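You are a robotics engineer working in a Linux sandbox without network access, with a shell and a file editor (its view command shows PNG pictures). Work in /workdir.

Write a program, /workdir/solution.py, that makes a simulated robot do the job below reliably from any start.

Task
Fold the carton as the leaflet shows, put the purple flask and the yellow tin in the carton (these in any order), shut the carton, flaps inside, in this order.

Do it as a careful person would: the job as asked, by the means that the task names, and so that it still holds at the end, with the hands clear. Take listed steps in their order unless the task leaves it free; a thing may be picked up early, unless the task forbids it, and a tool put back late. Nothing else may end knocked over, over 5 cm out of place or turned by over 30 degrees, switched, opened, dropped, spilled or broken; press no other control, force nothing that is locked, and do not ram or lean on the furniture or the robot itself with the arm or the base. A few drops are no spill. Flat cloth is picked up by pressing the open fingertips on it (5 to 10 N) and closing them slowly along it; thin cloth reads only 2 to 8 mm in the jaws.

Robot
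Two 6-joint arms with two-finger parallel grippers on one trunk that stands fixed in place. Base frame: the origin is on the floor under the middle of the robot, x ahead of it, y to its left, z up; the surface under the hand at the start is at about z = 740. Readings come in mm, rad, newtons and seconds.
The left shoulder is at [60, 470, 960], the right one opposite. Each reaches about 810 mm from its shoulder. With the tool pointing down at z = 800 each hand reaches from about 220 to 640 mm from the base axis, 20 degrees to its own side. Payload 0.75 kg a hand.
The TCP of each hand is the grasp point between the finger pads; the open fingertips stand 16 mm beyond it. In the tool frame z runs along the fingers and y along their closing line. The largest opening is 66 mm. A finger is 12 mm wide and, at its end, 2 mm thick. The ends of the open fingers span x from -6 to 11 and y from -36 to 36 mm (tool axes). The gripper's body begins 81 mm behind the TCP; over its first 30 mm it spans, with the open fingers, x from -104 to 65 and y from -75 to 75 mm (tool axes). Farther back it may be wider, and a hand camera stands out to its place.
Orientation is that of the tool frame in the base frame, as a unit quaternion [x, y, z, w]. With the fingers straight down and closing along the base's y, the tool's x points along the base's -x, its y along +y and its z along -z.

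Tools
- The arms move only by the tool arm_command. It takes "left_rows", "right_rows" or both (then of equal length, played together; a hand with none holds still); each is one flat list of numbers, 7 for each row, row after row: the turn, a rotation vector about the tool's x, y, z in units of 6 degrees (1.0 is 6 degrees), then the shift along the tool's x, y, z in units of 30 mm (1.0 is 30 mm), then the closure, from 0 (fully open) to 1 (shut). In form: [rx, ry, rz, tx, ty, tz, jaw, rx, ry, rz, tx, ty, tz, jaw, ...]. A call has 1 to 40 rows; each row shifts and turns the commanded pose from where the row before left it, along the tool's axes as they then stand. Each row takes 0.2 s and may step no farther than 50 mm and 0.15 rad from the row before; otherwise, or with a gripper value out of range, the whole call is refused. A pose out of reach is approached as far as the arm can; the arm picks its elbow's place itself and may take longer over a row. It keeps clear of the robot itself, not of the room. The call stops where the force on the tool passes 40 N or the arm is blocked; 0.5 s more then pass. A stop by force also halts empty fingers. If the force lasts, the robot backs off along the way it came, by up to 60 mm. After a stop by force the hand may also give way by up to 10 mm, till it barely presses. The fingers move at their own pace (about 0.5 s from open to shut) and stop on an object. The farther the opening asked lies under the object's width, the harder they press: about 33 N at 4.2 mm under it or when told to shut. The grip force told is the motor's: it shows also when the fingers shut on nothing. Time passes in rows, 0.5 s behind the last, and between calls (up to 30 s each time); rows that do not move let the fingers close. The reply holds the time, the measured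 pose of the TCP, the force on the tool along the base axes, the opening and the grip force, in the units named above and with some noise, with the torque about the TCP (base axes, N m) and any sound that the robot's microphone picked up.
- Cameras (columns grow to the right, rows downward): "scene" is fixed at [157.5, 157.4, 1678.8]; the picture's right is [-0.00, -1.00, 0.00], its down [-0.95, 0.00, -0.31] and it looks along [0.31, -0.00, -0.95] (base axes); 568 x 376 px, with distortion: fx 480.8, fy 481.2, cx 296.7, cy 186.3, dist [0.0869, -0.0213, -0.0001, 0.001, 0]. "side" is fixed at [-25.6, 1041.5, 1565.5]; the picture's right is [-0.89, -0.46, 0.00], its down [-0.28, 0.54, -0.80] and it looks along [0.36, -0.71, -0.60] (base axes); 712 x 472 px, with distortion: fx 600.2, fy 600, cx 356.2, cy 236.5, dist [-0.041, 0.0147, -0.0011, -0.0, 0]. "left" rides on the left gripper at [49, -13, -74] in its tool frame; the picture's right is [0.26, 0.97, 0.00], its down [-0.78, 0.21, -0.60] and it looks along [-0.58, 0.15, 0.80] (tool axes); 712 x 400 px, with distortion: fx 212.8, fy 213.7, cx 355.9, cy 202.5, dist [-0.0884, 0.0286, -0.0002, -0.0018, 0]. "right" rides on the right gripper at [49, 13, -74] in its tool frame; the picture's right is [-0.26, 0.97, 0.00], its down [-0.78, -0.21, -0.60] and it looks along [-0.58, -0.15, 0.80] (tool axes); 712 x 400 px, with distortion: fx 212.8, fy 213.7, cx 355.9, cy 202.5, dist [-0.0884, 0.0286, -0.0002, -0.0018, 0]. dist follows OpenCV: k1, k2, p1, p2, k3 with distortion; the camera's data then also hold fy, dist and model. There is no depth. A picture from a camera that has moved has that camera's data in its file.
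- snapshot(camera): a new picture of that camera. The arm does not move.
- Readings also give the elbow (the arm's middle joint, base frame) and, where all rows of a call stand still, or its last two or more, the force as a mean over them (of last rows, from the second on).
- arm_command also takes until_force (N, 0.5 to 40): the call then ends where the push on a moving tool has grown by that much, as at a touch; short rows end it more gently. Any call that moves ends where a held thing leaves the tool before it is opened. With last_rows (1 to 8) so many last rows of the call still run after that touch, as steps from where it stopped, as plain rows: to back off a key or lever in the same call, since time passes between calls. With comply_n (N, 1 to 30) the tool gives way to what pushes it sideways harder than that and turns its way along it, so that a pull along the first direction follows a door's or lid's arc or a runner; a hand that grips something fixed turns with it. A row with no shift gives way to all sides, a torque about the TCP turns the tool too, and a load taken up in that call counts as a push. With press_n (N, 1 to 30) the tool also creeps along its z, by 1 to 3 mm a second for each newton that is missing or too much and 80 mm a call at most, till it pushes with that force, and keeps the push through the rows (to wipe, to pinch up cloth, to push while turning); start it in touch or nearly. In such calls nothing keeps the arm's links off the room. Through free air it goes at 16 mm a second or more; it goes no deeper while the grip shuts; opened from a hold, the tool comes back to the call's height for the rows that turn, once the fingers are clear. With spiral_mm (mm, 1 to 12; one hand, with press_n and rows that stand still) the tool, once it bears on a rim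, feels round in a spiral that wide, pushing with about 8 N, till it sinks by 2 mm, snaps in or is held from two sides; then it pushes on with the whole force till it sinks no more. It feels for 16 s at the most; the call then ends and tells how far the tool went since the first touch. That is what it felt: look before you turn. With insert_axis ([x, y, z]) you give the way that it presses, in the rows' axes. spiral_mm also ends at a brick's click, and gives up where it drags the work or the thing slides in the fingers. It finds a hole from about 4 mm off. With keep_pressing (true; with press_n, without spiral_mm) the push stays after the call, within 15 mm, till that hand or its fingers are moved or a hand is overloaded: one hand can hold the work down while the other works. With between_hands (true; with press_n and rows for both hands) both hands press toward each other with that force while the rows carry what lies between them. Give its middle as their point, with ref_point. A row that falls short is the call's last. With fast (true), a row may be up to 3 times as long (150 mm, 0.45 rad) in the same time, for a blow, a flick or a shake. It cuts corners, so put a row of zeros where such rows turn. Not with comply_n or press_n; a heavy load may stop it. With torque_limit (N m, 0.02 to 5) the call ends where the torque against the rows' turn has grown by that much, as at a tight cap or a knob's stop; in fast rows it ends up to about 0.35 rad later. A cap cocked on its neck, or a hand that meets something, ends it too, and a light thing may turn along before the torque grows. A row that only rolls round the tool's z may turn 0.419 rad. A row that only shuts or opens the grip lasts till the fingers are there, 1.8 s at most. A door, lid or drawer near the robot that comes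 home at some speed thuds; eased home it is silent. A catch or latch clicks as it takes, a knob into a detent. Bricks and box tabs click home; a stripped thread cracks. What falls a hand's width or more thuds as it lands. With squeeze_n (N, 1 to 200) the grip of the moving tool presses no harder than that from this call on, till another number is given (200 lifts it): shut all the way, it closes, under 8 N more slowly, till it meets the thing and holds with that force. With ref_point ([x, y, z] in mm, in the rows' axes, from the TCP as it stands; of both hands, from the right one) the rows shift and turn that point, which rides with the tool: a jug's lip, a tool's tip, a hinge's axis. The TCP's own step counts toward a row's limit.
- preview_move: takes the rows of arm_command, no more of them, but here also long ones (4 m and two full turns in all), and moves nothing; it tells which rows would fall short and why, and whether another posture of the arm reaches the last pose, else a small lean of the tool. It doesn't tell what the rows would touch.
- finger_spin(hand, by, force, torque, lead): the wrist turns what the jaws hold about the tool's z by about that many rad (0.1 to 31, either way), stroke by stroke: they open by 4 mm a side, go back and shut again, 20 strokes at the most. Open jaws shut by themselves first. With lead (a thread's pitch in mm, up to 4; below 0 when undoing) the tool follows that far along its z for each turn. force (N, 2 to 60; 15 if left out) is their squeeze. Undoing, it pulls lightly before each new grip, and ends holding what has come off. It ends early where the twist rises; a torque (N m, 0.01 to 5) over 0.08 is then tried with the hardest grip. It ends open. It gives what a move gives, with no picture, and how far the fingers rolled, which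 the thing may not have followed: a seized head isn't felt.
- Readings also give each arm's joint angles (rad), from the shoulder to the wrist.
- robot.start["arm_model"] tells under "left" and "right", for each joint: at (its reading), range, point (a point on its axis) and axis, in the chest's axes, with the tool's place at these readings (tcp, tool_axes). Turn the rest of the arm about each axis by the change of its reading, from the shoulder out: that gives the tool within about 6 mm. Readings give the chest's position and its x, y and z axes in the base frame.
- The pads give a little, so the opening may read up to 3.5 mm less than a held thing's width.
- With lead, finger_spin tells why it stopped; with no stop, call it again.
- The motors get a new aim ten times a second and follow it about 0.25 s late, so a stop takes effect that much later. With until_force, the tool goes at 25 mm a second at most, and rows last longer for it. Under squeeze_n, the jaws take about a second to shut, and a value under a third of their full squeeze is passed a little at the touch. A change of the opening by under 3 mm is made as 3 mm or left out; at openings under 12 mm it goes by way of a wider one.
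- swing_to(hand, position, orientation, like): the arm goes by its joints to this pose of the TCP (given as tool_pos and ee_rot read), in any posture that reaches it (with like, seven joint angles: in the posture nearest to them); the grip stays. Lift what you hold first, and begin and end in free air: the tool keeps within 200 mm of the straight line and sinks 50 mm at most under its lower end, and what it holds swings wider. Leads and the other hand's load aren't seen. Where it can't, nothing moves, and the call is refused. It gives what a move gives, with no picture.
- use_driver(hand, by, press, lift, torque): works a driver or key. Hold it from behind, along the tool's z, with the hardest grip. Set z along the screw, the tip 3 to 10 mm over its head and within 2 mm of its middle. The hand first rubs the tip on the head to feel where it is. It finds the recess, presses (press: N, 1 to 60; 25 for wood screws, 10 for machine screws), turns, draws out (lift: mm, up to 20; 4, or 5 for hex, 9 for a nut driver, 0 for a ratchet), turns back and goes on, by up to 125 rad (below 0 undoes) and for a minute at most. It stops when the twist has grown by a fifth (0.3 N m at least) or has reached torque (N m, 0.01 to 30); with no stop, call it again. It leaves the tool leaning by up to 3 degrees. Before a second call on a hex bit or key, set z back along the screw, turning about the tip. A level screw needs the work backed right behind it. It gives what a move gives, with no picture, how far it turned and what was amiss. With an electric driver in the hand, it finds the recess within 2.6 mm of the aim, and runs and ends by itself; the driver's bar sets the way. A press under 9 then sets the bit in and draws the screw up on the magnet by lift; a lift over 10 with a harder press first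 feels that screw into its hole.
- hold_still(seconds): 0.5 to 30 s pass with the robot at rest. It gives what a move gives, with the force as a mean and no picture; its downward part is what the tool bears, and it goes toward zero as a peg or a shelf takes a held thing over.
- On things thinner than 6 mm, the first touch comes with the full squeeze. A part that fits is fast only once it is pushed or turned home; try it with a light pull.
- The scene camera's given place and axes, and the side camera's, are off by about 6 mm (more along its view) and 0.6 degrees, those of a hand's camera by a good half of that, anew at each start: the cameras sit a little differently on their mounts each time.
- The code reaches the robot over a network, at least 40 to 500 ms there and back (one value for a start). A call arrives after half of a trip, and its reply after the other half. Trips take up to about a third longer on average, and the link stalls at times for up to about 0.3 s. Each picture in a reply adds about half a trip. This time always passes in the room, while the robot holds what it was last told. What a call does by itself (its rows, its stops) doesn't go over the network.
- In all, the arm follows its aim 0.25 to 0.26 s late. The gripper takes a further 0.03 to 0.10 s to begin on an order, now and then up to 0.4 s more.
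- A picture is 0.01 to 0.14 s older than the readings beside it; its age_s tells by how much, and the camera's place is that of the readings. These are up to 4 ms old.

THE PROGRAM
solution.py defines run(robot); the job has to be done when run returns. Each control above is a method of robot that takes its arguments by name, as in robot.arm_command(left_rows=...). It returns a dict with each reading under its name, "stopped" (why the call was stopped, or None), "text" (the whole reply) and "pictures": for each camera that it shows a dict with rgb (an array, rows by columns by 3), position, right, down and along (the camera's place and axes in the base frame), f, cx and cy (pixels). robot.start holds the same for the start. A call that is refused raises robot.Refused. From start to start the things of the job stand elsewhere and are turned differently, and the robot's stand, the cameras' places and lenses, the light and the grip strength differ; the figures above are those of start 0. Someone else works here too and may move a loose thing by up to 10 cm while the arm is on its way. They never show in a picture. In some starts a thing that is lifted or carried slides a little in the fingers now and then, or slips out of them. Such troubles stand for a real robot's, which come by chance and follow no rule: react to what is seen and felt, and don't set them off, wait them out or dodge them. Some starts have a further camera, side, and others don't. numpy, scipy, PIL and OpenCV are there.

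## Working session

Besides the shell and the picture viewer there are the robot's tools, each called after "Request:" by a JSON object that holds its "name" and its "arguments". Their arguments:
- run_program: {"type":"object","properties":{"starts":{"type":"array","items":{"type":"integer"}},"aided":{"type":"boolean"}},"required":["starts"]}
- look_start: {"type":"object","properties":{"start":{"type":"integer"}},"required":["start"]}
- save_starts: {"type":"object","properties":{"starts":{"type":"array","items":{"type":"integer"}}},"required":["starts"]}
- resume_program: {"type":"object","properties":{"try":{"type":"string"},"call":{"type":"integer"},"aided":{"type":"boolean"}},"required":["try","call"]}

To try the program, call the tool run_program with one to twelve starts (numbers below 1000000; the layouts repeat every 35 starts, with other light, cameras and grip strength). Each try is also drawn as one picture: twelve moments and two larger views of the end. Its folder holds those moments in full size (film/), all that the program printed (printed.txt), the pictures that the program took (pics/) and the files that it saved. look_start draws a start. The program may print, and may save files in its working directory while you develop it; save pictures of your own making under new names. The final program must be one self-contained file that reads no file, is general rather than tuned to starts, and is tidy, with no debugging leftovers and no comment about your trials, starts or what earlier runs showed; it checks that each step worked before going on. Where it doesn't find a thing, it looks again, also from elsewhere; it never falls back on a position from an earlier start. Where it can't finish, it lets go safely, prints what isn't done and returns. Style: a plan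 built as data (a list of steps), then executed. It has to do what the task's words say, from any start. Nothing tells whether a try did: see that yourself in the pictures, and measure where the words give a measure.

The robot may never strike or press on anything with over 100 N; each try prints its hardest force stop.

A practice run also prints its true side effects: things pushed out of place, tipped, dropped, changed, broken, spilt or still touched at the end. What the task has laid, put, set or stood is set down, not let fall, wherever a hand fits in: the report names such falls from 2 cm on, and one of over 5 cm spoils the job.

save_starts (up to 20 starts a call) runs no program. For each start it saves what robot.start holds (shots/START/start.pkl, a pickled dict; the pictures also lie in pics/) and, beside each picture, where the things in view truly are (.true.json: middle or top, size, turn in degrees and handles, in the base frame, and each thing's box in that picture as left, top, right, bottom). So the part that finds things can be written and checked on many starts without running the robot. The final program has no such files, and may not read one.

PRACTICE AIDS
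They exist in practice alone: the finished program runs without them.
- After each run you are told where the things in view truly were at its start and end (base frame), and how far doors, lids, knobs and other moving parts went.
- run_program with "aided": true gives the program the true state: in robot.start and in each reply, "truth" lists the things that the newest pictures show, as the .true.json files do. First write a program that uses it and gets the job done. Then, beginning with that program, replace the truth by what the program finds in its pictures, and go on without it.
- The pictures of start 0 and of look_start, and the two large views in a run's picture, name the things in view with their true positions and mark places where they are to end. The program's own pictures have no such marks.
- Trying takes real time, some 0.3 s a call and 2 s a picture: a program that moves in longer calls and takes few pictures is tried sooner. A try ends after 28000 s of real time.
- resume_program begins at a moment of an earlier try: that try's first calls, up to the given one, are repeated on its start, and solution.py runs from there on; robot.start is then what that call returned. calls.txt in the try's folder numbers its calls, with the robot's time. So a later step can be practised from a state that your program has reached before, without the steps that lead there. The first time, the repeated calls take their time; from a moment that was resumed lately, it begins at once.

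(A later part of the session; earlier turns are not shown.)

```bash
cd /workdir; cat src/4_arm.py src/5_eyes.py
```

```text
# ---------------------------------------------------------------- the arms

HANDS = ('left', 'right')
JOINTS = [0, 1, 3, 4, 5, 6]
OPENING = 66.0
TIP = np.array([2.5, 0, 16])
FINGER = np.array([(x, y, z) for z, xs, ys in ((16, (-3, 8), (0, 2)), (-50, (-15, 22), (-3, 38)), (-75, (-25, 22), (-5, 45)))
                   for x in xs for y in ys], float)

# Per joint: stiffness (N m/rad), sag under the arm's weight (rad/N m), the friction's dead band (rad, and rad/N m),
# the give that the readings miss (rad/N m) and the load's share in turning the friction round.
STIFF = np.array([150, 265, 240, 55, 90, 15.])
SAG = np.array([0, 2.4, 1.5, 5, 2, 0]) / 1000
BAND = np.array([3, 8, 4, 3, 4.6, 3.8]) / 1000
BAND_LOAD = np.array([0, 1.2, 1, 0, 0, 0]) / 1000
FLEX = np.radians([0, -.025, .06, .1, .05, 0])
GIVE = np.array([1, 1, 1.5, 2, 2, 2]) / 1000


def attitude(toward, tilt, camera):
    """The tool leans by tilt from straight down, its fingers toward one way, its camera on another side."""
    z = unit(toward) * sin(tilt) - Z * cos(tilt)
    x = unit(camera - z * np.dot(camera, z))
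    return np.column_stack([x, np.cross(z, x), z])


def fingertip(R, way, gap=OPENING):
    """The inner edge of the end of that finger which lies toward way, in the tool's frame."""
    return TIP + np.sign(R[:, 1] @ way) * gap / 2 * Y


class Chain:
    """An arm's kinematics."""

    def __init__(self, model, chest):
        self.at = np.array(model['at'])[JOINTS]
        self.range = np.array(model['range'])[JOINTS]
        self.point = np.array(model['point'])[JOINTS] + chest
        self.axis = np.array([unit(model['axis'][j]) for j in JOINTS])
        self.tcp = np.array(model['tcp']) + chest
        self.R = squared_up(np.array(model['tool_axes']).T)

    def forward(self, q):
        """The tool's place and axes, its Jacobian and a point of each joint."""
        R, t, points, axes = np.eye(3), np.zeros(3), np.empty((6, 3)), np.empty((6, 3))
        for j in range(6):
            points[j], axes[j] = R @ self.point[j] + t, R @ self.axis[j]
            R = R @ spun(self.axis[j] * (q[j] - self.at[j]))
            t = points[j] - R @ self.point[j]
        p = R @ self.tcp + t
        return p, R @ self.R, np.vstack([np.cross(axes, p - points).T, axes.T]), points

    def inverse(self, p, R, q):
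        scale = np.array([1, 1, 1, 200, 200, 200.])
        for _ in range(60):
            p1, R1, J, _ = self.forward(q)
            miss = np.r_[p - p1, cv2.Rodrigues(R @ R1.T)[0].ravel()] * scale
            if np.linalg.norm(miss) < .02:
                break
            J = J * scale[:, None]
            step = np.linalg.solve(J.T @ J + 20 * np.eye(6), J.T @ miss)
            q = np.clip(q + step / max(1, np.abs(step).max() / .3), *self.range.T)
        return q, np.linalg.norm(miss)

    def weight(self, q):
        """The torques (N m) that the arm's own weight puts on its joints."""
        _, R, J, points = self.forward(q)
        shoulder, elbow, wrist = points[[1, 2, 4]]
        places = np.array([shoulder, shoulder + .74 * (elbow - shoulder), elbow + .35 * (wrist - elbow),
                           elbow + .84 * (wrist - elbow), wrist + R[:, 2] * 47, wrist + R[:, 2] * 95 - R[:, 0] * 12])
        masses = np.array([0, .8, .79, .32, .41, .75])[:, None]
        moment = np.cumsum((masses * places)[::-1], 0)[::-1] - np.cumsum(masses[::-1], 0)[::-1] * points
        return -9.81e-3 * (J[3] * moment[:, 1] - J[4] * moment[:, 0])


class Arm:
    """Turns wishes for a point of the tool (place, force) into rows, allowing for sag, friction and give."""

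    def __init__(self, name, start):
        self.name, self.side = name, 1 if name == 'left' else -1
        self.chain = Chain(start['arm_model'][name], np.array(start['chest position']))
        self.calibrated, self.offset, self.way, self.wrench, self.load = np.zeros((5, 6))
        self.tip, self.gap, self.clench, self.rows = TIP, OPENING, OPENING, []
        (p, R), (eye, axes) = self.read(start), View.given(start['pictures'][name])
        self.given_mount = self.mount = R.T @ (eye - p), axes @ R
        self.aim, self.sent = self.q, (p, R, 0)

    def read(self, reply):
        p, R = np.array(reply[self.name + '_tool_pos']), Rot.from_quat(reply[self.name + '_ee_rot']).as_matrix()
        self.q = self.chain.inverse(p, R, np.array(reply[self.name + '_joint angles'])[JOINTS])[0]
        self.opening = reply[self.name + '_opening']
        return p, R

    def pose(self, q):
        return self.chain.forward(q + self.offset + FLEX * self.chain.weight(q))[:3]

    def wish(self):
        p, R, _ = self.pose(self.aim)
        return p + R @ self.tip

    def stretch(self, P, R):
        """How far from its shoulder, seen from above, the wrist is when the fingertips are at P."""
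        return np.linalg.norm((P - 216 * R[:, 2] - self.chain.point[1])[..., :2], axis=-1)

    def solve(self, p, R, q):
        q, miss = self.chain.inverse(p, R, q + self.offset)
        q = q - self.offset
        return q - FLEX * self.chain.weight(q), miss

    def posture(self, p, R):
        way = p - 200 * R[:, 2] - self.chain.point[1]
        waist = -self.side * math.atan2(way[1], way[0])
        found = [self.solve(p, R, np.array([waist, .5, 1.5, a, .9, b])) for a in (-.8, .8) for b in (-1.5, 1.5)]
        return min([q for q, miss in found if miss < 1 and q[4] > 0], key=lambda q: abs(q[3]) + .3 * abs(q[5]), default=None)

    def jaw(self):
        return np.clip(1 - min(self.gap, self.clench) / OPENING, 0, 1)

    def row(self, q, gap, wrench):
        _, R, J, _ = self.chain.forward(q)
        g = self.chain.weight(q)
        load = J.T @ np.r_[wrench[:3] / 1000, wrench[3:] + np.cross(R @ self.tip, wrench[:3]) / 1000]
        self.way = np.clip(self.way + (q - self.aim + GIVE * (load - self.load)) / .0007, -1, 1)
        self.aim, self.gap, self.wrench, self.load = q, gap, wrench, load
        p1, R1 = self.chain.forward(q - SAG * g + (BAND + BAND_LOAD * np.abs(g)) * self.way + load / STIFF)[:2]
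        p0, R0, _ = self.rows[-1] if self.rows else self.sent
        spin = rotvec(R0.T @ R1)
        n = int(max(np.linalg.norm(spin) / .145, np.linalg.norm(p1 - p0) / 48)) + 1
        self.rows += [(p0 + (p1 - p0) * s, R0 @ spun(spin * s), self.jaw()) for s in np.arange(1, n + 1) / n]

    def to(self, P=None, R=None, tip=None, gap=None, force=None, twist=0.0, step=20, rows=1):
        """Queues a straight move of the tool's point tip to P, the force on the work changing evenly."""
        p0, R0, _ = self.pose(self.aim)
        tip0, gap0, wrench0 = self.tip, self.gap, self.wrench
        gap = gap0 if gap is None else gap
        if tip is None:
            tip = tip0 * [1, (gap + 1e-6) / (gap0 + 1e-6), 1]
        else:
            tip0 = np.array(tip, float) * [1, (gap0 + 1e-6) / (gap + 1e-6), 1]
        P0 = p0 + R0 @ tip0
        P, R = P0 if P is None else P, R0 if R is None else R
        wrench = wrench0 if force is None else np.r_[force, 0, 0, twist]
        spin = rotvec(R0.T @ R)
        n = math.ceil(max(rows, np.linalg.norm(P - P0) / step, np.linalg.norm(spin) / .08,
                          np.linalg.norm(wrench - wrench0) / 4) - 1e-6)
        for s in np.arange(1, n + 1) / n:
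            Rk, self.tip = R0 @ spun(spin * s), tip0 + (tip - tip0) * s
            q, miss = self.solve(P0 + (P - P0) * s - Rk @ self.tip, Rk, self.aim)
            expect(miss < 1, f'the {self.name} hand cannot reach {P.round()}')
            self.row(q, gap0 + (gap - gap0) * s, wrench0 + (wrench - wrench0) * s)

    def swing(self, P, R, tip=TIP, gap=OPENING):
        """Queues a move through free air along which the joints turn evenly."""
        self.tip = np.array(tip, float)
        q0, q1 = self.aim, self.posture(P - R @ self.tip, R)
        expect(q1 is not None, f'the {self.name} hand cannot reach {P.round()}')
        n = math.ceil(max(1, np.abs((q1 - q0) / [.07, .07, .08, .12, .12, .12]).max()))
        for s in np.arange(1, n + 1) / n:
            self.row(q0 + (q1 - q0) * s, gap, np.zeros(6))

    def wait(self, rows):
        self.rows += [(*(self.rows[-1] if self.rows else self.sent)[:2], self.jaw())] * rows

    def encode(self, rows):
        flat = []
        for p, R, jaw in rows:
            p0, R0, _ = self.sent
            flat += [*np.degrees(rotvec(R0.T @ R)) / 6, *R0.T @ (p - p0) / 30, jaw]
            self.sent = p, R, jaw
        return [float(v) for v in flat]


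class Rig:
    """Both arms and the link to the robot."""

    def __init__(self, robot):
        self.robot, self.clicks = robot, 0
        self.arms = [Arm(name, robot.start) for name in HANDS]

    def read(self, reply):
        self.clicks += len(re.findall(r'\bclick\b', reply['text']))
        for arm in self.arms:
            arm.read(reply)

    def command(self, arm, p, R):
        """Makes this the pose that the arm's next rows count from."""
        arm.sent = p, R, arm.jaw()
        self.read(self.robot.swing_to(hand=arm.name, position=p.tolist(), orientation=Rot.from_matrix(R).as_quat().tolist(),
                                      like=np.insert(arm.q, 2, 0).tolist()))

    def anchor(self):
        """Drops what is queued and starts afresh from where the hands are."""
        for arm in self.arms:
            arm.aim, arm.rows = arm.q, []
            arm.way, arm.wrench, arm.load = np.zeros((3, 6))
            self.command(arm, *arm.chain.forward(arm.q - SAG * arm.chain.weight(arm.q))[:2])

    def align(self):
        n = max(len(arm.rows) for arm in self.arms)
        for arm in self.arms:
            arm.wait(n - len(arm.rows))
        return n

    def play(self, carrying=False, **options):
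        """Sends the queued rows. Card that gives way in the jaws stops a call; the rest is then sent again."""
        moving = [arm for arm in self.arms if arm.rows]
        n, first, rows = self.align(), 0, {}
        for arm in self.arms:
            rows[arm], arm.rows = arm.rows, []
        while first < n:
            reply = self.robot.arm_command(
                **{arm.name + '_rows': arm.encode(rows[arm][first:first + 40]) for arm in moving}, **options)
            self.read(reply)
            if 'left the tool' in (reply['stopped'] or '') and not carrying:
                first += max(int(re.search(r'row (\d+)', reply['text'])[1]) - 1, 1)
                for arm in self.arms:
                    self.command(arm, *rows[arm][first - 1][:2])
            else:
                expect(not reply['stopped'], f"a move was cut short: {reply['stopped']}")
                expect('out of reach' not in reply['text'], 'a move went out of reach')
                first += 40

    def pause(self, seconds):
        self.play()
        self.read(self.robot.hold_still(seconds=seconds))

    def picture(self, camera):
        self.play()
        return self.robot.snapshot(camera=camera)['pictures'][camera]


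# ---------------------------------------------------------------- keeping track of things

SLACK = np.radians([.2, .2, .25, .35, .3, .7])
CORNER = np.array([7.3, OPENING / 2, 16])

# One picture of the flat blank: the joints, and the camera's pose in the carton's frame with its covariance.
Sighting = namedtuple('Sighting', 'arm q view p R covariance')


def eye_jacobian(arm, q):
    _, R, J = arm.pose(q)
    return np.vstack([J[:3] + np.cross(J[3:].T, R @ arm.mount[0]).T, J[3:]])


def finger_corners(arm, views):
    """Where a corner of each open fingertip lies in this hand's pictures."""
    background, lens = np.max([view.rgb[..., 1] for view in views], 0), views[0].placed(*arm.given_mount)
    found = []
    for mirror in ([1, 1, 1], [1, -1, 1]):
        corner, *edges = lens.project((CORNER + [[0, 0, 0], [-5, 0, 0], [1, 1.5, -5]]) * mirror)
        uv = corner + np.dstack(np.meshgrid(*[np.arange(-32, 32, .25)] * 2))
        patch = sample(background, uv)
        _, labels, stats, _ = cv2.connectedComponentsWithStats((patch < np.percentile(patch, [2, 70]).mean()).astype(np.uint8))
        finger = uv[labels == 1 + stats[1:, cv2.CC_STAT_AREA].argmax()]
        found.append(finger[(finger @ sum(unit(corner - edge) for edge in edges)).argmax()])
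    return np.array(found)


def calibrate(arms, sightings, guess):
    """Finds the joints' offsets, the cameras' mounts and the blank's place that best explain the sightings."""
    doubt = np.r_[np.tile(np.r_[np.radians([1.2, .8, .8, 2.5, 1.2, 2.5]), [3.5] * 3, [.006] * 3], 2), 15, 15, 1.5]
    views = {arm: [s.view for s in sightings if s.arm is arm] for arm in arms}
    corners = {arm: finger_corners(arm, views[arm]) for arm in arms}
    bent, weights = [s.q + FLEX * s.arm.chain.weight(s.q) for s in sightings], []
    for s in sightings:
        J = eye_jacobian(s.arm, s.q) * SLACK * .6
        weights.append(np.linalg.inv(np.linalg.cholesky(.3 * s.covariance + J @ J.T + np.diag([.2] * 3 + [.001] * 3) ** 2)))

    def adopt(z):
        x = z * doubt
        for arm, own in zip(arms, x[:24].reshape(2, 12)):
            arm.calibrated = arm.offset = own[:6]
            arm.mount = arm.given_mount[0] + own[6:9], spun(own[9:]) @ arm.given_mount[1]
        return guess.moved(*x[24:])

    def misses(z):
        frame, parts = adopt(z), [z]
        for s, q, weight in zip(sightings, bent, weights):
            p, R = s.arm.chain.forward(q + s.arm.offset)[:2]
            turn = cv2.Rodrigues(R @ s.arm.mount[1].T @ s.R @ frame.R.T)[0].ravel()
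            parts.append(weight @ np.r_[p + R @ s.arm.mount[0] - frame(s.p), turn])
        for arm in arms:
            seen = views[arm][0].placed(*arm.mount).project(CORNER * [[1, 1, 1], [1, -1, 1]])
            parts.append((seen - corners[arm]).ravel() / .6)
        return np.concatenate(parts)

    best = least_squares(misses, np.zeros(len(doubt)), loss='soft_l1', f_scale=2)
    expect(np.median(abs(best.fun)) < 1.5, 'the pictures of the blank do not agree')
    return adopt(best.x)


class Eyes:
    """Knows where the carton and the things for it are, how far its creases are bent and where the table is free."""

    def __init__(self, rig):
        self.rig, self.twist = rig, np.zeros(6)
        self.carton, self.tin, self.flask = Thing('carton', blank()), Thing('yellow tin', TIN), Thing('purple flask', FLASK)
        self.room = Map((150, 750), (-500, 560), 4)
        self.free = np.zeros(self.room.size, bool)

    def fixed_view(self, camera='scene'):
        view = View(self.rig.picture(camera))
        return view.placed(*view.twisted(self.twist)) if camera == 'scene' else view

    def hand_view(self, arm):
        picture = self.rig.picture(arm.name)
        eye, axes = View.given(picture)
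        R = axes.T @ arm.given_mount[1]
        arm.q, arm.offset = arm.chain.inverse(eye - R @ arm.given_mount[0], R, arm.q)[0], arm.calibrated
        p, R, _ = arm.pose(arm.q)
        fingers = [p + ((FINGER + arm.opening / 2 * Y) * [1, s, 1]) @ R.T for s in (1, -1)]
        return View(picture, (p + R @ arm.mount[0], arm.mount[1] @ R.T), fingers)

    def spot(self, view, thing, guess=Frame(450, 0), span=300):
        """Looks for a thing within span of the guess and tells whether it is there."""
        turns, fine = ([0], [0]) if thing is self.tin else (range(0, 360, 6), range(-5, 6))
        if thing is self.carton and thing.frame:
            turns = thing.frame.yaw - guess.yaw + np.arange(-72, 73, 6)
        frame, score = search(view, thing, search(view, thing, guess, span, turns)[0], 8, fine)
        if score > .5:
            thing.frame = frame
            if thing is self.carton:
                self.follow(view, np.zeros((6, 6)), steps=(1, 1, .5, .5))
        return score > .5

    def sight(self, arm):
        """Takes the camera's pose from a picture of the flat blank, if that shows it well."""
        view, doubt = self.hand_view(arm), np.diag([15] * 3 + [.07] * 3)
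        frame = search(view, self.carton, self.carton.frame, 40, range(-8, 9, 2))[0]
        found = fit(view, self.carton, frame, doubt, np.zeros(3), steps=(6, 6, 4, 3, 2, 1, 1, .5, .5))
        if found.agreed > 50 and found.denied < .1 * found.agreed:
            p, R = view.twisted(found.twist)
            return Sighting(arm, arm.q, view, frame.local(p), R @ frame.R, doubt @ found.covariance @ doubt)

    def follow(self, view, camera_doubt, unsure=(), steps=(4, 3, 2, 1, 1, .5)):
        """Brings the carton's place up to date from a view; gives the fit, or None if the view does not show it."""
        bent = {name: 3 for name, angle in self.carton.angles.items() if angle and name not in unsure}
        found = fit(view, self.carton, self.carton.frame, camera_doubt, np.array([4, 4, 1.5]), bent, unsure, steps)
        if found.agreed > 15 and found.denied < .3 * found.agreed and found.frame.off(self.carton.frame)[0] < 12:
            self.carton.frame = found.frame
            return found

    def look(self, arm, *unsure):
        """Finds the carton with a hand's camera, and so also where that hand is; gives the view."""
        view = self.hand_view(arm)
        found = self.follow(view, eye_jacobian(arm, arm.q) * SLACK, unsure)
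        expect(found, f'the {arm.name} camera does not show the carton')
        arm.offset = arm.calibrated + found.shift * SLACK
        return view.placed(*view.twisted(found.twist))

    def measure(self, view, name, low=0, high=135):
        """Finds how far a crease is bent."""
        self.carton.angles[name] = best_angle(view, self.carton, name, np.arange(low, high + 1, 1.5))
        return self.carton.angles[name]

    def chart(self, view):
        """Adds the bare table that this view shows to the free room, with what the job's own things cover."""
        bare = view.table.copy()
        for thing in (self.carton, self.tin, self.flask):
            bare |= grown(thing.draw(view.project(thing.frame(thing.shape()[:2])), view.size), 5) > 0
        seen = sample(bare, view.project(self.room.points())) > .5
        self.free |= grown(1 - grown(seen, 1), 1) == 0
```

```bash
cd /workdir; cat src/6_hands.py src/8_plan.py; cat dev/kit.py
```

```text
# ---------------------------------------------------------------- what the hands can do

class Crease(namedtuple('Crease', 'name point out width stiff', defaults=(4.5,))):
    """A point of a crease and the panel beyond it; stiff is the push at its edge per 100 degrees."""

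    def axes(self, angle):
        return self.out * cos(angle) + Z * sin(angle), Z * cos(angle) - self.out * sin(angle)

    def outside(self, angle, reach):
        """The point of the panel's outer face that far from the crease."""
        along, across = self.axes(angle)
        return self.point + Z * HALF + along * reach - across * HALF


class Hands:
    """Moves that the job's steps are made of."""

    def __init__(self, robot):
        self.rig = Rig(robot)
        self.eyes = Eyes(self.rig)
        self.left, self.right = self.rig.arms
        self.angles = self.eyes.carton.angles

    @property
    def frame(self):
        return self.eyes.carton.frame

    def other(self, arm):
        return self.right if arm is self.left else self.left

    def nearer(self, P):
        return self.left if P[1] > 0 else self.right

    def rise(self, arm, height):
        if arm.wrench.any():
            arm.to(force=[0, 0, 0])
        P = arm.wish()
        if P[2] < TABLE + height - 5:
            arm.to(np.r_[P[:2], TABLE + height], step=15)

    def park(self, *arms):
        """Takes the hands, one after the other, up and out to their own sides."""
        for arm in arms:
            P = np.array([330, arm.side * 470, TABLE + 230])
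            if np.linalg.norm(arm.wish() - P) > 30:
                self.rig.align()
                self.rise(arm, 120)
                arm.swing(P, attitude(X, 0, -X))
        self.rig.align()

    def views(self):
        """Views of the whole work place, for as long as they are asked for: the fixed cameras', then the hands'."""
        self.park(*self.rig.arms)
        for camera in ('scene', 'side'):
            if camera in self.rig.robot.start['pictures']:
                yield self.eyes.fixed_view(camera)
        for x in (330, 440):
            for arm in self.rig.arms:
                arm.swing(np.array([x, arm.side * 90, TABLE + 230]), attitude(X, 18, -X))
                arm.wait(2)
                view = self.eyes.hand_view(arm)
                self.park(arm)
                yield view

    def find(self, *things):
        for view in self.views():
            things = [thing for thing in things if not self.eyes.spot(view, thing)]
            if not things:
                return view
        raise Trouble(f'the {things[0].name} is not to be seen')

    def hover(self, spot, camera=None):
        """Brings the nearer hand's camera over a spot of the carton, the other hand being parked."""
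        arm = self.nearer(self.frame(*spot, 0))
        camera = arm.side * Y if camera is None else camera
        self.rig.align()
        self.rise(arm, 120)
        arm.swing(self.frame(*spot, 135), self.frame.R @ attitude(-camera, 10, camera))
        arm.wait(2)
        return arm

    def inspect(self, spot, names, camera=None):
        """Looks how far these creases are bent; the hands must be off the carton."""
        self.park(self.other(self.nearer(self.frame(*spot, 0))))
        arm = self.hover(spot, camera)
        view = self.eyes.look(arm, *names)
        self.park(arm)
        return [self.eyes.measure(view, name) for name in names]

    def hold(self, arm, spot, tilt=45, gap=OPENING, press=20):
        """Presses both fingertips on the carton, coming from the arm's own side."""
        R = attitude(-arm.side * Y, tilt, arm.side * Y)
        arm.swing(self.frame(*spot, 110), rot(Z, np.clip(self.frame.yaw, -6, 6)) @ R, [8, 0, 16], gap)
        arm.to(self.frame(*spot, 50))
        arm.wait(2)
        self.eyes.look(arm)
        arm.to(self.frame(*spot, 15), rot(Z, np.clip(self.frame.yaw, -6, 6)) @ R)
        arm.to(self.frame(*spot, THICK), step=4)
        arm.to(force=-press * Z)
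        self.rig.align()

    def prise(self, arm, c, camera, peak):
        """Lifts a flat panel a little: one finger pins the card, the other squeezes the edge and the hand rolls."""
        f, out = self.frame, self.frame.R @ c.out
        edge = f(c.outside(0, c.width))

        def hand(roll, gap, way):
            R = f.R @ attitude(c.out, roll, camera)
            return R, fingertip(R, way, gap), gap

        arm.to(edge + 5 * out + 8 * Z, *hand(-5, OPENING, out))
        arm.to(edge + 5 * out, step=4)
        arm.to(force=-4 * Z)
        arm.to(edge, force=-4 * Z - 4 * out, step=2)
        arm.to(force=-18 * Z - 4 * out)
        for k in range(1, 9):
            arm.to(edge, *hand(-5 + .8 * k, OPENING - 3.2 * k, out))
            arm.wait(2)
            self.rig.play(squeeze_n=11)
            gripped = arm.opening > arm.gap + 2.5
            if gripped:
                break
        if gripped:
            pin, lead = c.outside(0, c.width - arm.opening) + Z * THICK, .8 * k - 2.8
            arm.clench = arm.opening - 10
            for angle in np.linspace(0, peak, peak // 6 + 1):
                v = c.outside(angle, c.width) - pin
                roll = math.degrees(math.atan2(v[2], v @ c.out)) + .4 * (angle == 0) + lead
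                arm.to(f(pin), *hand(roll, np.linalg.norm(v), -out), force=-20 * Z - 8 * out, rows=2)
            arm.wait(10)
            self.rig.play()
            gripped = arm.opening > arm.clench + 1.5
        arm.to(force=-6 * Z)
        arm.wait(1)
        arm.clench = OPENING
        arm.to(gap=OPENING, rows=4)
        arm.to(edge + 5 * out + (4 + c.width * sin(peak)) * Z, force=[0, 0, 0], tip=hand(0, OPENING, out)[1])
        arm.to(edge + 6 * out + 25 * Z, *hand(-5, OPENING, out))
        arm.wait(2)
        self.rig.play(squeeze_n=200)
        return gripped

    def lift_edge(self, arm, c, camera, peak=30):
        """Comes to a panel's edge and sees to it that a fingertip fits under it."""
        R = self.frame.R @ attitude(c.out, -5, camera)
        arm.swing(self.frame(c.outside(0, c.width + 6) + 100 * Z), R, fingertip(R, self.frame.R @ c.out))
        arm.to(self.frame(c.outside(0, c.width + 6) + 25 * Z))
        arm.wait(2)
        self.eyes.look(arm)
        for _ in range(3):
            if self.angles[c.name] > 8:
                return
            if self.prise(arm, c, camera, peak):
                self.angles[c.name] = 12
            self.eyes.look(arm)
        expect(self.angles[c.name] > 8, f'the edge of the {c.name} does not come up')

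    def sweep(self, arm, c, hand, first, last):
        """Carries a raised panel from one angle to another with a fingertip that comes from under its edge."""
        f, most = self.frame, c.width / 2 - 6
        for angle in np.linspace(first, last, int(abs(last - first) / 7) + 2):
            along, across = c.axes(angle)
            depth = np.interp(angle, [45, 80], [min(c.outside(first, c.width)[2], most), most])
            P = c.outside(angle, c.width) - depth * (Z + c.out * .17 if angle < 80 else along)
            force = c.stiff * angle / 100 * across - np.interp(angle, [10, 40, 75], [5, 4, 0]) * along
            arm.to(f(P), *hand(angle), force=f.R @ force * (last > first), step=6, rows=6 if angle == first < last else 1)

    def overbend(self, arm, c, hand, peak):
        """Bends a raised panel so far past its place, and so long, that it springs back to that place."""
        f, holder, first = self.frame, self.other(arm), min(self.angles[c.name], 60)
        peak += 8 * (first > 30)
        holder.to(force=-20 * Z + 3 * f.R @ c.out)
        arm.to(f(c.outside(0, c.width + 6) + 8 * Z), *hand(first))
        arm.to(f(c.outside(0, c.width + 4) + Z), step=2)
        self.sweep(arm, c, hand, first, peak)
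        self.rig.pause(5)
        self.sweep(arm, c, hand, peak, .55 * peak)
        arm.to(arm.wish() + f.R @ c.out * 6)
        self.rise(arm, 70)
        holder.to(force=-20 * Z)
        self.angles[c.name] = .63 * (peak - 12)
        self.rig.play()

    def open_hand(self, c, camera):
        """For sweep: the outer of the open fingers pushes, the other one stands over the carton."""
        def hand(angle):
            R = self.frame.R @ rot(np.cross(camera, Z), np.interp(angle, [15, 70], [0, 15])) @ attitude(-c.out, 6, camera)
            return R, fingertip(R, self.frame.R @ c.out), OPENING
        return hand

    def shut_hand(self, arm, c, camera):
        """For sweep: the shut fingers push from outside. The hand is first turned that way."""
        def hand(angle):
            R = self.frame.R @ attitude(-c.out, np.interp(angle, [30, 100], [30, 40]), camera)
            return R, TIP, 0
        arm.to(self.frame(c.outside(0, c.width + 12) + 45 * Z))
        arm.swing(self.frame(c.outside(0, c.width + 12) + 40 * Z), *hand(0))
        return hand

    def turn_ear(self, arm, s, peak):
        """Bends the ear at this arm's end of a side wall (s: 1 for the far one) with a fingertip on its outside."""
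        t = arm.side

        def pose(angle, wide=0):
            R = self.frame.R @ rot(Y, 6 * (s < 0)) @ attitude(-t * Y, 18, -t * Y)
            pivot = np.array([s * np.interp(angle, [90, 130], [86, 82]), t * 71, 22])
            along, across = t * Y * cos(angle) - s * X * sin(angle), -t * Y * sin(angle) - s * X * cos(angle)
            P = pivot + along * (34 - .105 * angle) - across * 7.4 + s * X * (2.5 + wide)
            gap = np.interp(angle, [112, 140], [94, 82.4]) - s * P[0] if angle > 90 else 20 + angle / 9
            return self.frame(P), R, fingertip(R, -s * self.frame.R[:, 0], gap), gap

        _, *hand = pose(0, 12)
        arm.swing(self.frame(55 * s, 105 * t, 95), *hand)
        arm.wait(2)
        self.eyes.look(arm)
        arm.to(pose(0, 12)[0] + 40 * Z)
        arm.to(*pose(0, 12), step=12)
        for angle in np.linspace(0, peak, 16):
            arm.to(*pose(angle))
        self.rig.pause(5)
        for angle in (140, 125, 112, 112, 95, 85):
            arm.to(*pose(angle))
        self.rise(arm, 80)


# ---------------------------------------------------------------- the plan

Step = namedtuple('Step', 'name action arguments outcome', defaults=((), None))

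# The creases that must rest at the least angle after a step, and from where they are seen: over a spot, the camera on a side.
Outcome = namedtuple('Outcome', 'names least spot camera', defaults=(None,))

PLAN = [
    Step('find the blank, the tin and the flask', Job.survey),
    Step('calibrate the hands and cameras', Job.calibrate),
    Step('make room for folding', Job.make_room, (FOR_FAR_SIDE, FOR_EARS, FOR_FRONT, FOR_LID)),
    Step('slide the blank to where its far side is in reach', Job.slide, (FOR_FAR_SIDE,)),
    Step('fold up the far side', Job.fold_side, ('far',), Outcome(['far side'], 75, (0, 0))),
    Step('slide the carton to where its near side is in reach', Job.slide, (FOR_EARS,)),
    Step('fold up the near side', Job.fold_side, ('near',), Outcome(['near side'], 75, (0, 0))),
    Step('turn in the back ears', Job.fold_ears, ('back',), Outcome(['far back ear', 'near back ear'], 75, (0, 71))),
    Step('turn in the front ears', Job.fold_ears, ('front',), Outcome(['far front ear', 'near front ear'], 75, (0, -71))),
    Step('slide the carton to where its front is in reach', Job.slide, (FOR_FRONT,)),
    Step('bend the inner wall', Job.curl_front, (), Outcome(['top'], 45, (0, -110), -X)),
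    Step('raise the front wall and roll it over the ears', Job.close_front, (), Outcome(['front'], 78, (0, -60), -X)),
    Step('lock the tabs', Job.lock_front),
    Step('make room for the lid', Job.make_room, (FOR_LID,)),
    Step('slide the carton to where its lid is in reach', Job.slide, (FOR_LID,)),
    Step("fold the lid's wings", Job.fold_wings, (), Outcome(['far wing', 'near wing'], 86, (0, 190))),
    Step("fold the lid's flap", Job.fold_flap, (), Outcome(['flap'], 38, (0, 230), -X)),
    Step('loosen the back crease', Job.loosen_back, (), Outcome(['back'], 12, (0, 120), -X)),
    Step('put the yellow tin in the carton', Job.stow, ('yellow tin',)),
    Step('put the purple flask in the carton', Job.stow, ('purple flask',)),
    Step('shut the carton, flaps inside', Job.shut, (), Outcome(['lid'], 85, (0, -20))),
]
TRIES = 4


def attempt(job, step):
    """Does a step and checks it; after trouble it frees the hands, looks at the work anew and tries again."""
    for tried in range(TRIES):
        try:
            if tried:
                job.let_go()
                job.find(job.eyes.carton)
            if not (tried and step.outcome) or job.shortfall(step.outcome):
                step.action(job, *step.arguments)
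                shortfall = step.outcome and job.shortfall(step.outcome)
                expect(not shortfall, shortfall)
            job.rig.play()
            return True
        except (Trouble, job.rig.robot.Refused) as trouble:
            print(f'Trouble with "{step.name}": {trouble}')
    return False


def run(robot):
    job = Job(robot)
    for done, step in enumerate(PLAN):
        if not attempt(job, step):
            attempt(job, Step('let go', Job.let_go))
            print('Not done:', '; '.join(step.name for step in PLAN[done:]))
            return
    print('The carton is folded, filled and shut.')


# ================================================================ development only
import pickle, glob, time, traceback
NAMES = {'right side': 'far side', 'left side': 'near side', 'right front ear': 'far front ear', 'left front ear': 'near front ear', 'right back ear': 'far back ear', 'left back ear': 'near back ear', 'front wall': 'front', 'wall top': 'top', 'inner wall': 'inner', 'back wall': 'back', 'lid': 'lid', 'right lid wing': 'far wing', 'left lid wing': 'near wing', 'lid flap': 'flap'}
def ab(n): return ''.join(w[0] for w in n.split()[:-1]) + n.split()[-1]
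def fmt(v, d=1): return '(' + ' '.join('%.*f' % (d, x) for x in v) + ')'
def ff(f): return '(%.1f %.1f %.1f)' % (f.x, f.y, f.yaw)
LOG = open('log.txt', 'w', buffering=1)
def log(*a): print(SPY.n, '%.0fs' % SPY.clock, *a, file=LOG)
class Spy:
    def __init__(s, robot):
        s.robot, s.n, s.truth, s.Refused, s.start, s.peak, s.clock, s.shown, s.views = robot, 0, {}, robot.Refused, robot.start, 0, 0, {}, []
        s.note(robot.start)
    def note(s, r):
        for t in r.get('truth') or []: s.truth[NAMES.get(t['name'][7:], t['name'])] = dict(t, n=s.n)
    def __getattr__(s, name):
        def call(**kw):
            try: r = getattr(s.robot, name)(**kw)
            except s.Refused as e: s.n += 1; log('   ! refused', name, str(e)[:200]); raise
            s.n += 1; s.note(r)
            if name == 'snapshot': s.picture = r['pictures'][kw['camera']]; s.camera = kw['camera']
            else:
                s.clock = r['clock']; s.peak = max(s.peak, *[np.linalg.norm(r[h + '_wrist_force']) for h in HANDS])
                for l in r.get('text', '').split('\n'):
                    if l and not l.startswith(('left_', 'right_', 'chest', 'clock', 'stops so far')) and 'joints allow' not in l: log('   !', name, l[:200])
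            return r
        return call
    def frame(s, name='carton'):
        t = s.truth.get(name); return t and Frame(*t['centre'][:2], t['yaw'])
    def changes(s):
        out = []
        for k, t in s.truth.items():
            v = (t['now'],) if k in NAMES.values() else (*t['centre'], t['yaw'], t['tilt']) if k in ('carton', 'yellow tin', 'purple flask') else None
            if v and np.abs(np.array(v) - s.shown.get(k, 0)).max() > 1.5: s.shown[k] = np.array(v); out.append(ab(k) + '=' + ','.join('%.0f' % x for x in v))
        return ' '.join(out)
def felt(a):
    _, R, J, _ = a.chain.forward(a.q); J = (J[:3] + np.cross(J[3:].T, R @ a.tip).T) / 1000; d = np.array([.3, .7, .5, .15, .2, .1])
    return np.linalg.lstsq(J.T / d[:, None], (STIFF * (a.aim - a.q) + a.load) / d, rcond=None)[0]
def wrap(cls, name):
    def deco(fn):
        old = getattr(cls, name); setattr(cls, name, lambda *a, **k: fn(old, *a, **k))
    return deco
@wrap(Rig, 'play')
def _(old, rig, **k):
    moving = [a for a in rig.arms if a.rows]
    try: old(rig, **k)
    finally:
        f = JOB.frame or Frame(0, 0); s = ''
        for a in moving:
            p, R, _ = a.pose(a.q); P = p + R @ (a.tip * [1, a.opening / max(a.gap, 1), 1])
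            if P[2] < TABLE + 200: s += f"{a.name[0]}{fmt(f.local(P), 0)} e{fmt((P - a.wish()) @ f.R, 0)} F{fmt(felt(a) @ f.R, 0)} o{a.opening:.1f}/{min(a.gap, a.clench):.0f} "
        c = SPY.changes()
        if (s or c) and STEP != 1: log(' ', s, c, 'PEAK%.0f' % SPY.peak * int(SPY.peak > 30)); SPY.peak = 0
@wrap(Rig, 'pause')
def _(old, rig, t):
    old(rig, t); log('  held', SPY.changes())
def note_view(eyes, view, arm=None):
    SPY.views.append(dict(n=SPY.n, step=STEP, camera=SPY.camera, picture={k: v for k, v in SPY.picture.items() if k != 'rgb'}, pose=(view.p, view.R), q=arm and arm.q, offset=arm and arm.offset, mount=arm and arm.mount, opening=arm and arm.opening,
        frames={t.name: t.frame and (t.frame.x, t.frame.y, t.frame.yaw) for t in (eyes.carton, eyes.tin, eyes.flask)}, angles=dict(eyes.carton.angles), truth=dict(SPY.truth), measured=[]))
    return view
@wrap(Eyes, 'hand_view')
def _(old, eyes, arm): return note_view(eyes, old(eyes, arm), arm)
@wrap(Eyes, 'fixed_view')
def _(old, eyes, *a): return note_view(eyes, old(eyes, *a))
def against(thing):
    t = SPY.frame(thing.name); f = thing.frame
    if t and thing.name == 'purple flask': t = Frame(*t(0, -12, 0)[:2], t.yaw)
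    return ff(f) + (' err' + fmt((f.x - t.x, f.y - t.y, wrapped(f.yaw - t.yaw) * (thing.name != 'yellow tin'))) if t else '')
@wrap(Eyes, 'follow')
def _(old, eyes, view, doubt, unsure=(), **k):
    r = old(eyes, view, doubt, unsure, **k); SPY.views[-1].update(unsure=unsure, fit=r and dict(frame=(r.frame.x, r.frame.y, r.frame.yaw), twist=r.twist))
    log('  look', SPY.camera, against(eyes.carton), r and f'{r.agreed}/{r.denied} tw{fmt(r.twist[:3])}'); return r
@wrap(Eyes, 'spot')
def _(old, eyes, view, thing, *a):
    r = old(eyes, view, thing, *a); log('  spot', SPY.camera, thing.name, against(thing) if r else 'NOT SEEN'); return r
@wrap(Eyes, 'sight')
def _(old, eyes, arm):
    r = old(eyes, arm)
    if not r: log('  no sighting')
    return r
@wrap(Eyes, 'measure')
def _(old, eyes, view, name, **k):
    r = old(eyes, view, name, **k); t = SPY.truth.get(name); SPY.views[-1]['measured'].append(name)
    log('  measure', name, r, t and ('true %.0f' % t['now'] + '?' * (t['n'] != SPY.n)))
    if TRUE_ANGLES and t: r = eyes.carton.angles[name] = t['now']
    return r
_calibrate = calibrate
def calibrate(arms, sightings, guess):
    f = _calibrate(arms, sightings, guess); log('  calibrated', ff(f), ff(SPY.frame()), *[fmt(np.degrees(a.offset)) + fmt(a.mount[0] - a.given_mount[0]) for a in arms]); return f
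def checkpoint(job, k):
    e = job.eyes; SPY.views and pickle.dump(SPY.views, open('views.pkl', 'wb'))
    pickle.dump(dict(n=SPY.n, truth=SPY.truth, arms=[{k: v for k, v in a.__dict__.items() if k != 'chain'} for a in job.rig.arms], twist=e.twist, free=e.free, angles=e.carton.angles, clicks=job.rig.clicks,
        frames=[t.frame and (t.frame.x, t.frame.y, t.frame.yaw) for t in (e.carton, e.tin, e.flask)]), open(f'state{k}.pkl', 'wb'))
def restore(job, folder, k):
    st = pickle.load(open(f'{folder}/state{k}.pkl', 'rb')); e = job.eyes; SPY.n, SPY.truth = st['n'], st['truth']
    for a, d in zip(job.rig.arms, st['arms']): a.__dict__.update(d)
    e.twist, e.free, job.rig.clicks = st['twist'], st['free'], st['clicks']; e.carton.angles.update(st['angles'])
    for t, f in zip((e.carton, e.tin, e.flask), st['frames']): t.frame = f and Frame(*f)
_print = print
def print(*a, **k):
    if 'file' not in k: log('  >>', *a)
    _print(*a, **k)
def run(robot):
    global SPY, JOB, STEP
    SPY = Spy(robot); first = 0
    if RESUME: SPY.start = pickle.load(open(f'/workdir/runs/{RESUME[0]}/start.pkl', 'rb'))
    pickle.dump(SPY.start, open('start.pkl', 'wb'))
    JOB = job = Job(SPY)
    if RESUME: restore(job, '/workdir/runs/' + RESUME[0], RESUME[1]); first = RESUME[1]
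    if type(robot).__name__ == 'Mock': robot.attach(globals())
    try:
        for STEP, step in list(enumerate(PLAN))[first:LAST + 1]:
            checkpoint(job, STEP); log('STEP', STEP, step.name)
            if not attempt(job, step): print('FAILED', STEP, step.name); break
        else: STEP += 1; checkpoint(job, STEP); print('ok to', STEP)
        if type(robot).__name__ != 'Mock': job.park(*job.rig.arms); job.eyes.fixed_view()
        SPY.shown = {}; print('END', SPY.changes())
    except Exception: log(traceback.format_exc()); raise
    finally: pickle.dump(SPY.views, open('views.pkl', 'wb'))
```

```bash
cd /workdir; diff src_058/7_job.py src/7_job.py | head -150; ls runs | tail -20
```

```text
42,45d41
<     def __init__(self, robot):
<         super().__init__(robot)
<         self.lead = dict.fromkeys(self.angles, 0.0)
< 
224,225c220
<                 self.rise(arm, 100)
<                 arm.wait(2)
---
>                 self.rise(arm, 120)
227,228c222
<             self.eyes.look(self.left)
<             self.park(*self.rig.arms)
---
>             self.find(self.eyes.carton)
231,237c225,229
<     def judge(self, spot, names, least, most, camera=None):
<         """Checks that these creases rest between two angles; the next try goes farther or less far if not."""
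<         for name, angle in zip(names, self.inspect(spot, names, camera)):
<             if angle > 45 and not least <= angle <= most:
<                 self.lead[name] = np.clip(self.lead[name] + (least + most) / 2 - angle, -12, 12)
<         for name in names:
<             expect(least <= self.angles[name] <= most, f'the {name} rests at {self.angles[name]:.0f} degrees')
---
>     def shortfall(self, outcome):
>         """Looks at the creases that a step has to bend, and names those that rest short of their angle."""
>         angles = self.inspect(outcome.spot, outcome.names, outcome.camera)
>         return ', '.join(f'the {name} rests at {angle:.0f} degrees'
>                          for name, angle in zip(outcome.names, angles) if angle < outcome.least)
245c237
<         self.overbend(arm, c, self.open_hand(c, camera), 143 + self.lead[c.name])
---
>         self.overbend(arm, c, self.open_hand(c, camera), 143)
248d239
<         self.judge((0, 0), [c.name], 77, 100)
256c247
<                 self.turn_ear(arm, s, 153 + self.lead[name])
---
>                 self.turn_ear(arm, s, 153 + 6 * (self.angles[name] > 45))
259d249
<         self.judge((0, 71 * arm.side), names, 75, 102)
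263c253
<         arm, c = self.right, Crease('inner', -112 * Y, -Y, 35, 2.8, 7)
---
>         arm, c = self.right, Crease('top', -112 * Y, -Y, 42, 3.2)
265c255
<         self.lift_edge(arm, c, -X, 48)
---
>         self.lift_edge(arm, c, -X, 45)
268,271c258
<         self.eyes.look(arm, 'top')
<         self.angles['inner'] = 15
<         self.overbend(arm, c, hand, 135)
<         self.angles.update(top=63, inner=15)
---
>         self.overbend(arm, c, hand, 120)
273,274d259
<         self.inspect((0, -110), ['top', 'inner'], -X)
<         expect(self.angles['top'] + self.angles['inner'] > 55, 'the inner wall has not come up')
293c278
<         for angle in range(20, 93, 8):
---
>         for angle in np.linspace(20, 82, 9):
296,297c281,282
<             arm.to(f(P), *hand(np.interp(angle, [40, 92], [40, 58]), OPENING), force=f.R @ wall.axes(angle)[1] * angle / 15, step=5)
<         arm.to(f(0, -75.4, 28), *hand(58, 44), rows=3)
---
>             arm.to(f(P), *hand(np.interp(angle, [40, 82], [40, 60]), OPENING), force=f.R @ wall.axes(angle)[1] * angle / 18, step=5)
>         arm.to(f(wall.outside(82, 27)), *hand(60, 48), rows=3)
299,302c284,287
<         for height, tilt, gap, push, down in ((28, 44, 37, 5, 2), (28, 26, 31, 3, 7), (27, 10, 29, 3, 9), (22, 0, 29, 3, 9),
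<                                               (14, -3, 29, 4, 7), (6, -3, 29, 4, 3), (6, -3, 20, 3, 1), (6, -3, 14, 3, 1),
<                                               (6, -3, 10, 3, 1)):
<             arm.to(f(0, -75.4 + min(tilt, 0) * .5, height), *hand(tilt, gap), force=f.R @ [0, push, -down], rows=4)
---
>         for angle, reach, tilt, gap, push, down in ((82, 27, 46, 41, 4, 1), (82, 27, 30, 36, 3, 4), (82, 26, 16, 33, 2, 6),
>                                                     (82, 21, 10, 32, 2, 6), (80, 13, 10, 30, 3, 5), (77, 5, 13, 29, 3, 2),
>                                                     (77, 5, 13, 20, 3, 1)):
>             arm.to(f(wall.outside(angle, reach)), *hand(tilt, gap), force=f.R @ [0, push, -down], rows=4)
305c290,291
<         arm.wait(6)
---
>         arm.to(gap=9, force=f.R @ [0, 2, 0], rows=3)
>         arm.wait(3)
306a293,295
>         for angle in (82, 87, 92):
>             arm.to(f(wall.outside(angle, 5)), *hand(90 - angle, 9), force=f.R @ [0, 2, -3], rows=3)
>             self.rig.play()
308c297
<         for gap in (14, 20, 30):
---
>         for gap in (14, 30):
315d303
<         self.judge((0, -60), ['front'], 78, 100, -X)
326c314
<             if self.rig.clicks < 2:
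---
>             if force < 15 or self.rig.clicks < 2:
339c327
<             if self.angles[name] < 89:
---
>             if self.angles[name] < 86:
342c330
<                 self.overbend(arm, c, self.open_hand(c, -Y), 156 + self.lead[name])
---
>                 self.overbend(arm, c, self.open_hand(c, -Y), 159)
346d333
<         self.judge((0, 190), names, 89, 125)
352c339
<         self.overbend(arm, c, self.shut_hand(arm, c, -X), 88 + self.lead['flap'])
---
>         self.overbend(arm, c, self.shut_hand(arm, c, -X), 88)
354d340
<         self.judge((0, 230), ['flap'], 38, 66, -X)
386d371
<         self.judge((0, 120), ['back'], 12, 35, -X)
433,435d417
<         left.to(self.frame(0, 305, 70))
<         left.wait(2)
<         self.eyes.look(left)
436a419
>         left.to(f(0, 305, 70))
500d482
<         self.judge((0, -20), ['lid'], 86, 100)
056_start0
057_start17
057_start3
057_start4
057_start9
058_start17
058_start3
058_start4
058_start9
059_start0
059_start1
059_start2
059_start3
059_start4
059_start5
059_start6
059_start9
060_start5
061_start5
062_start5
```

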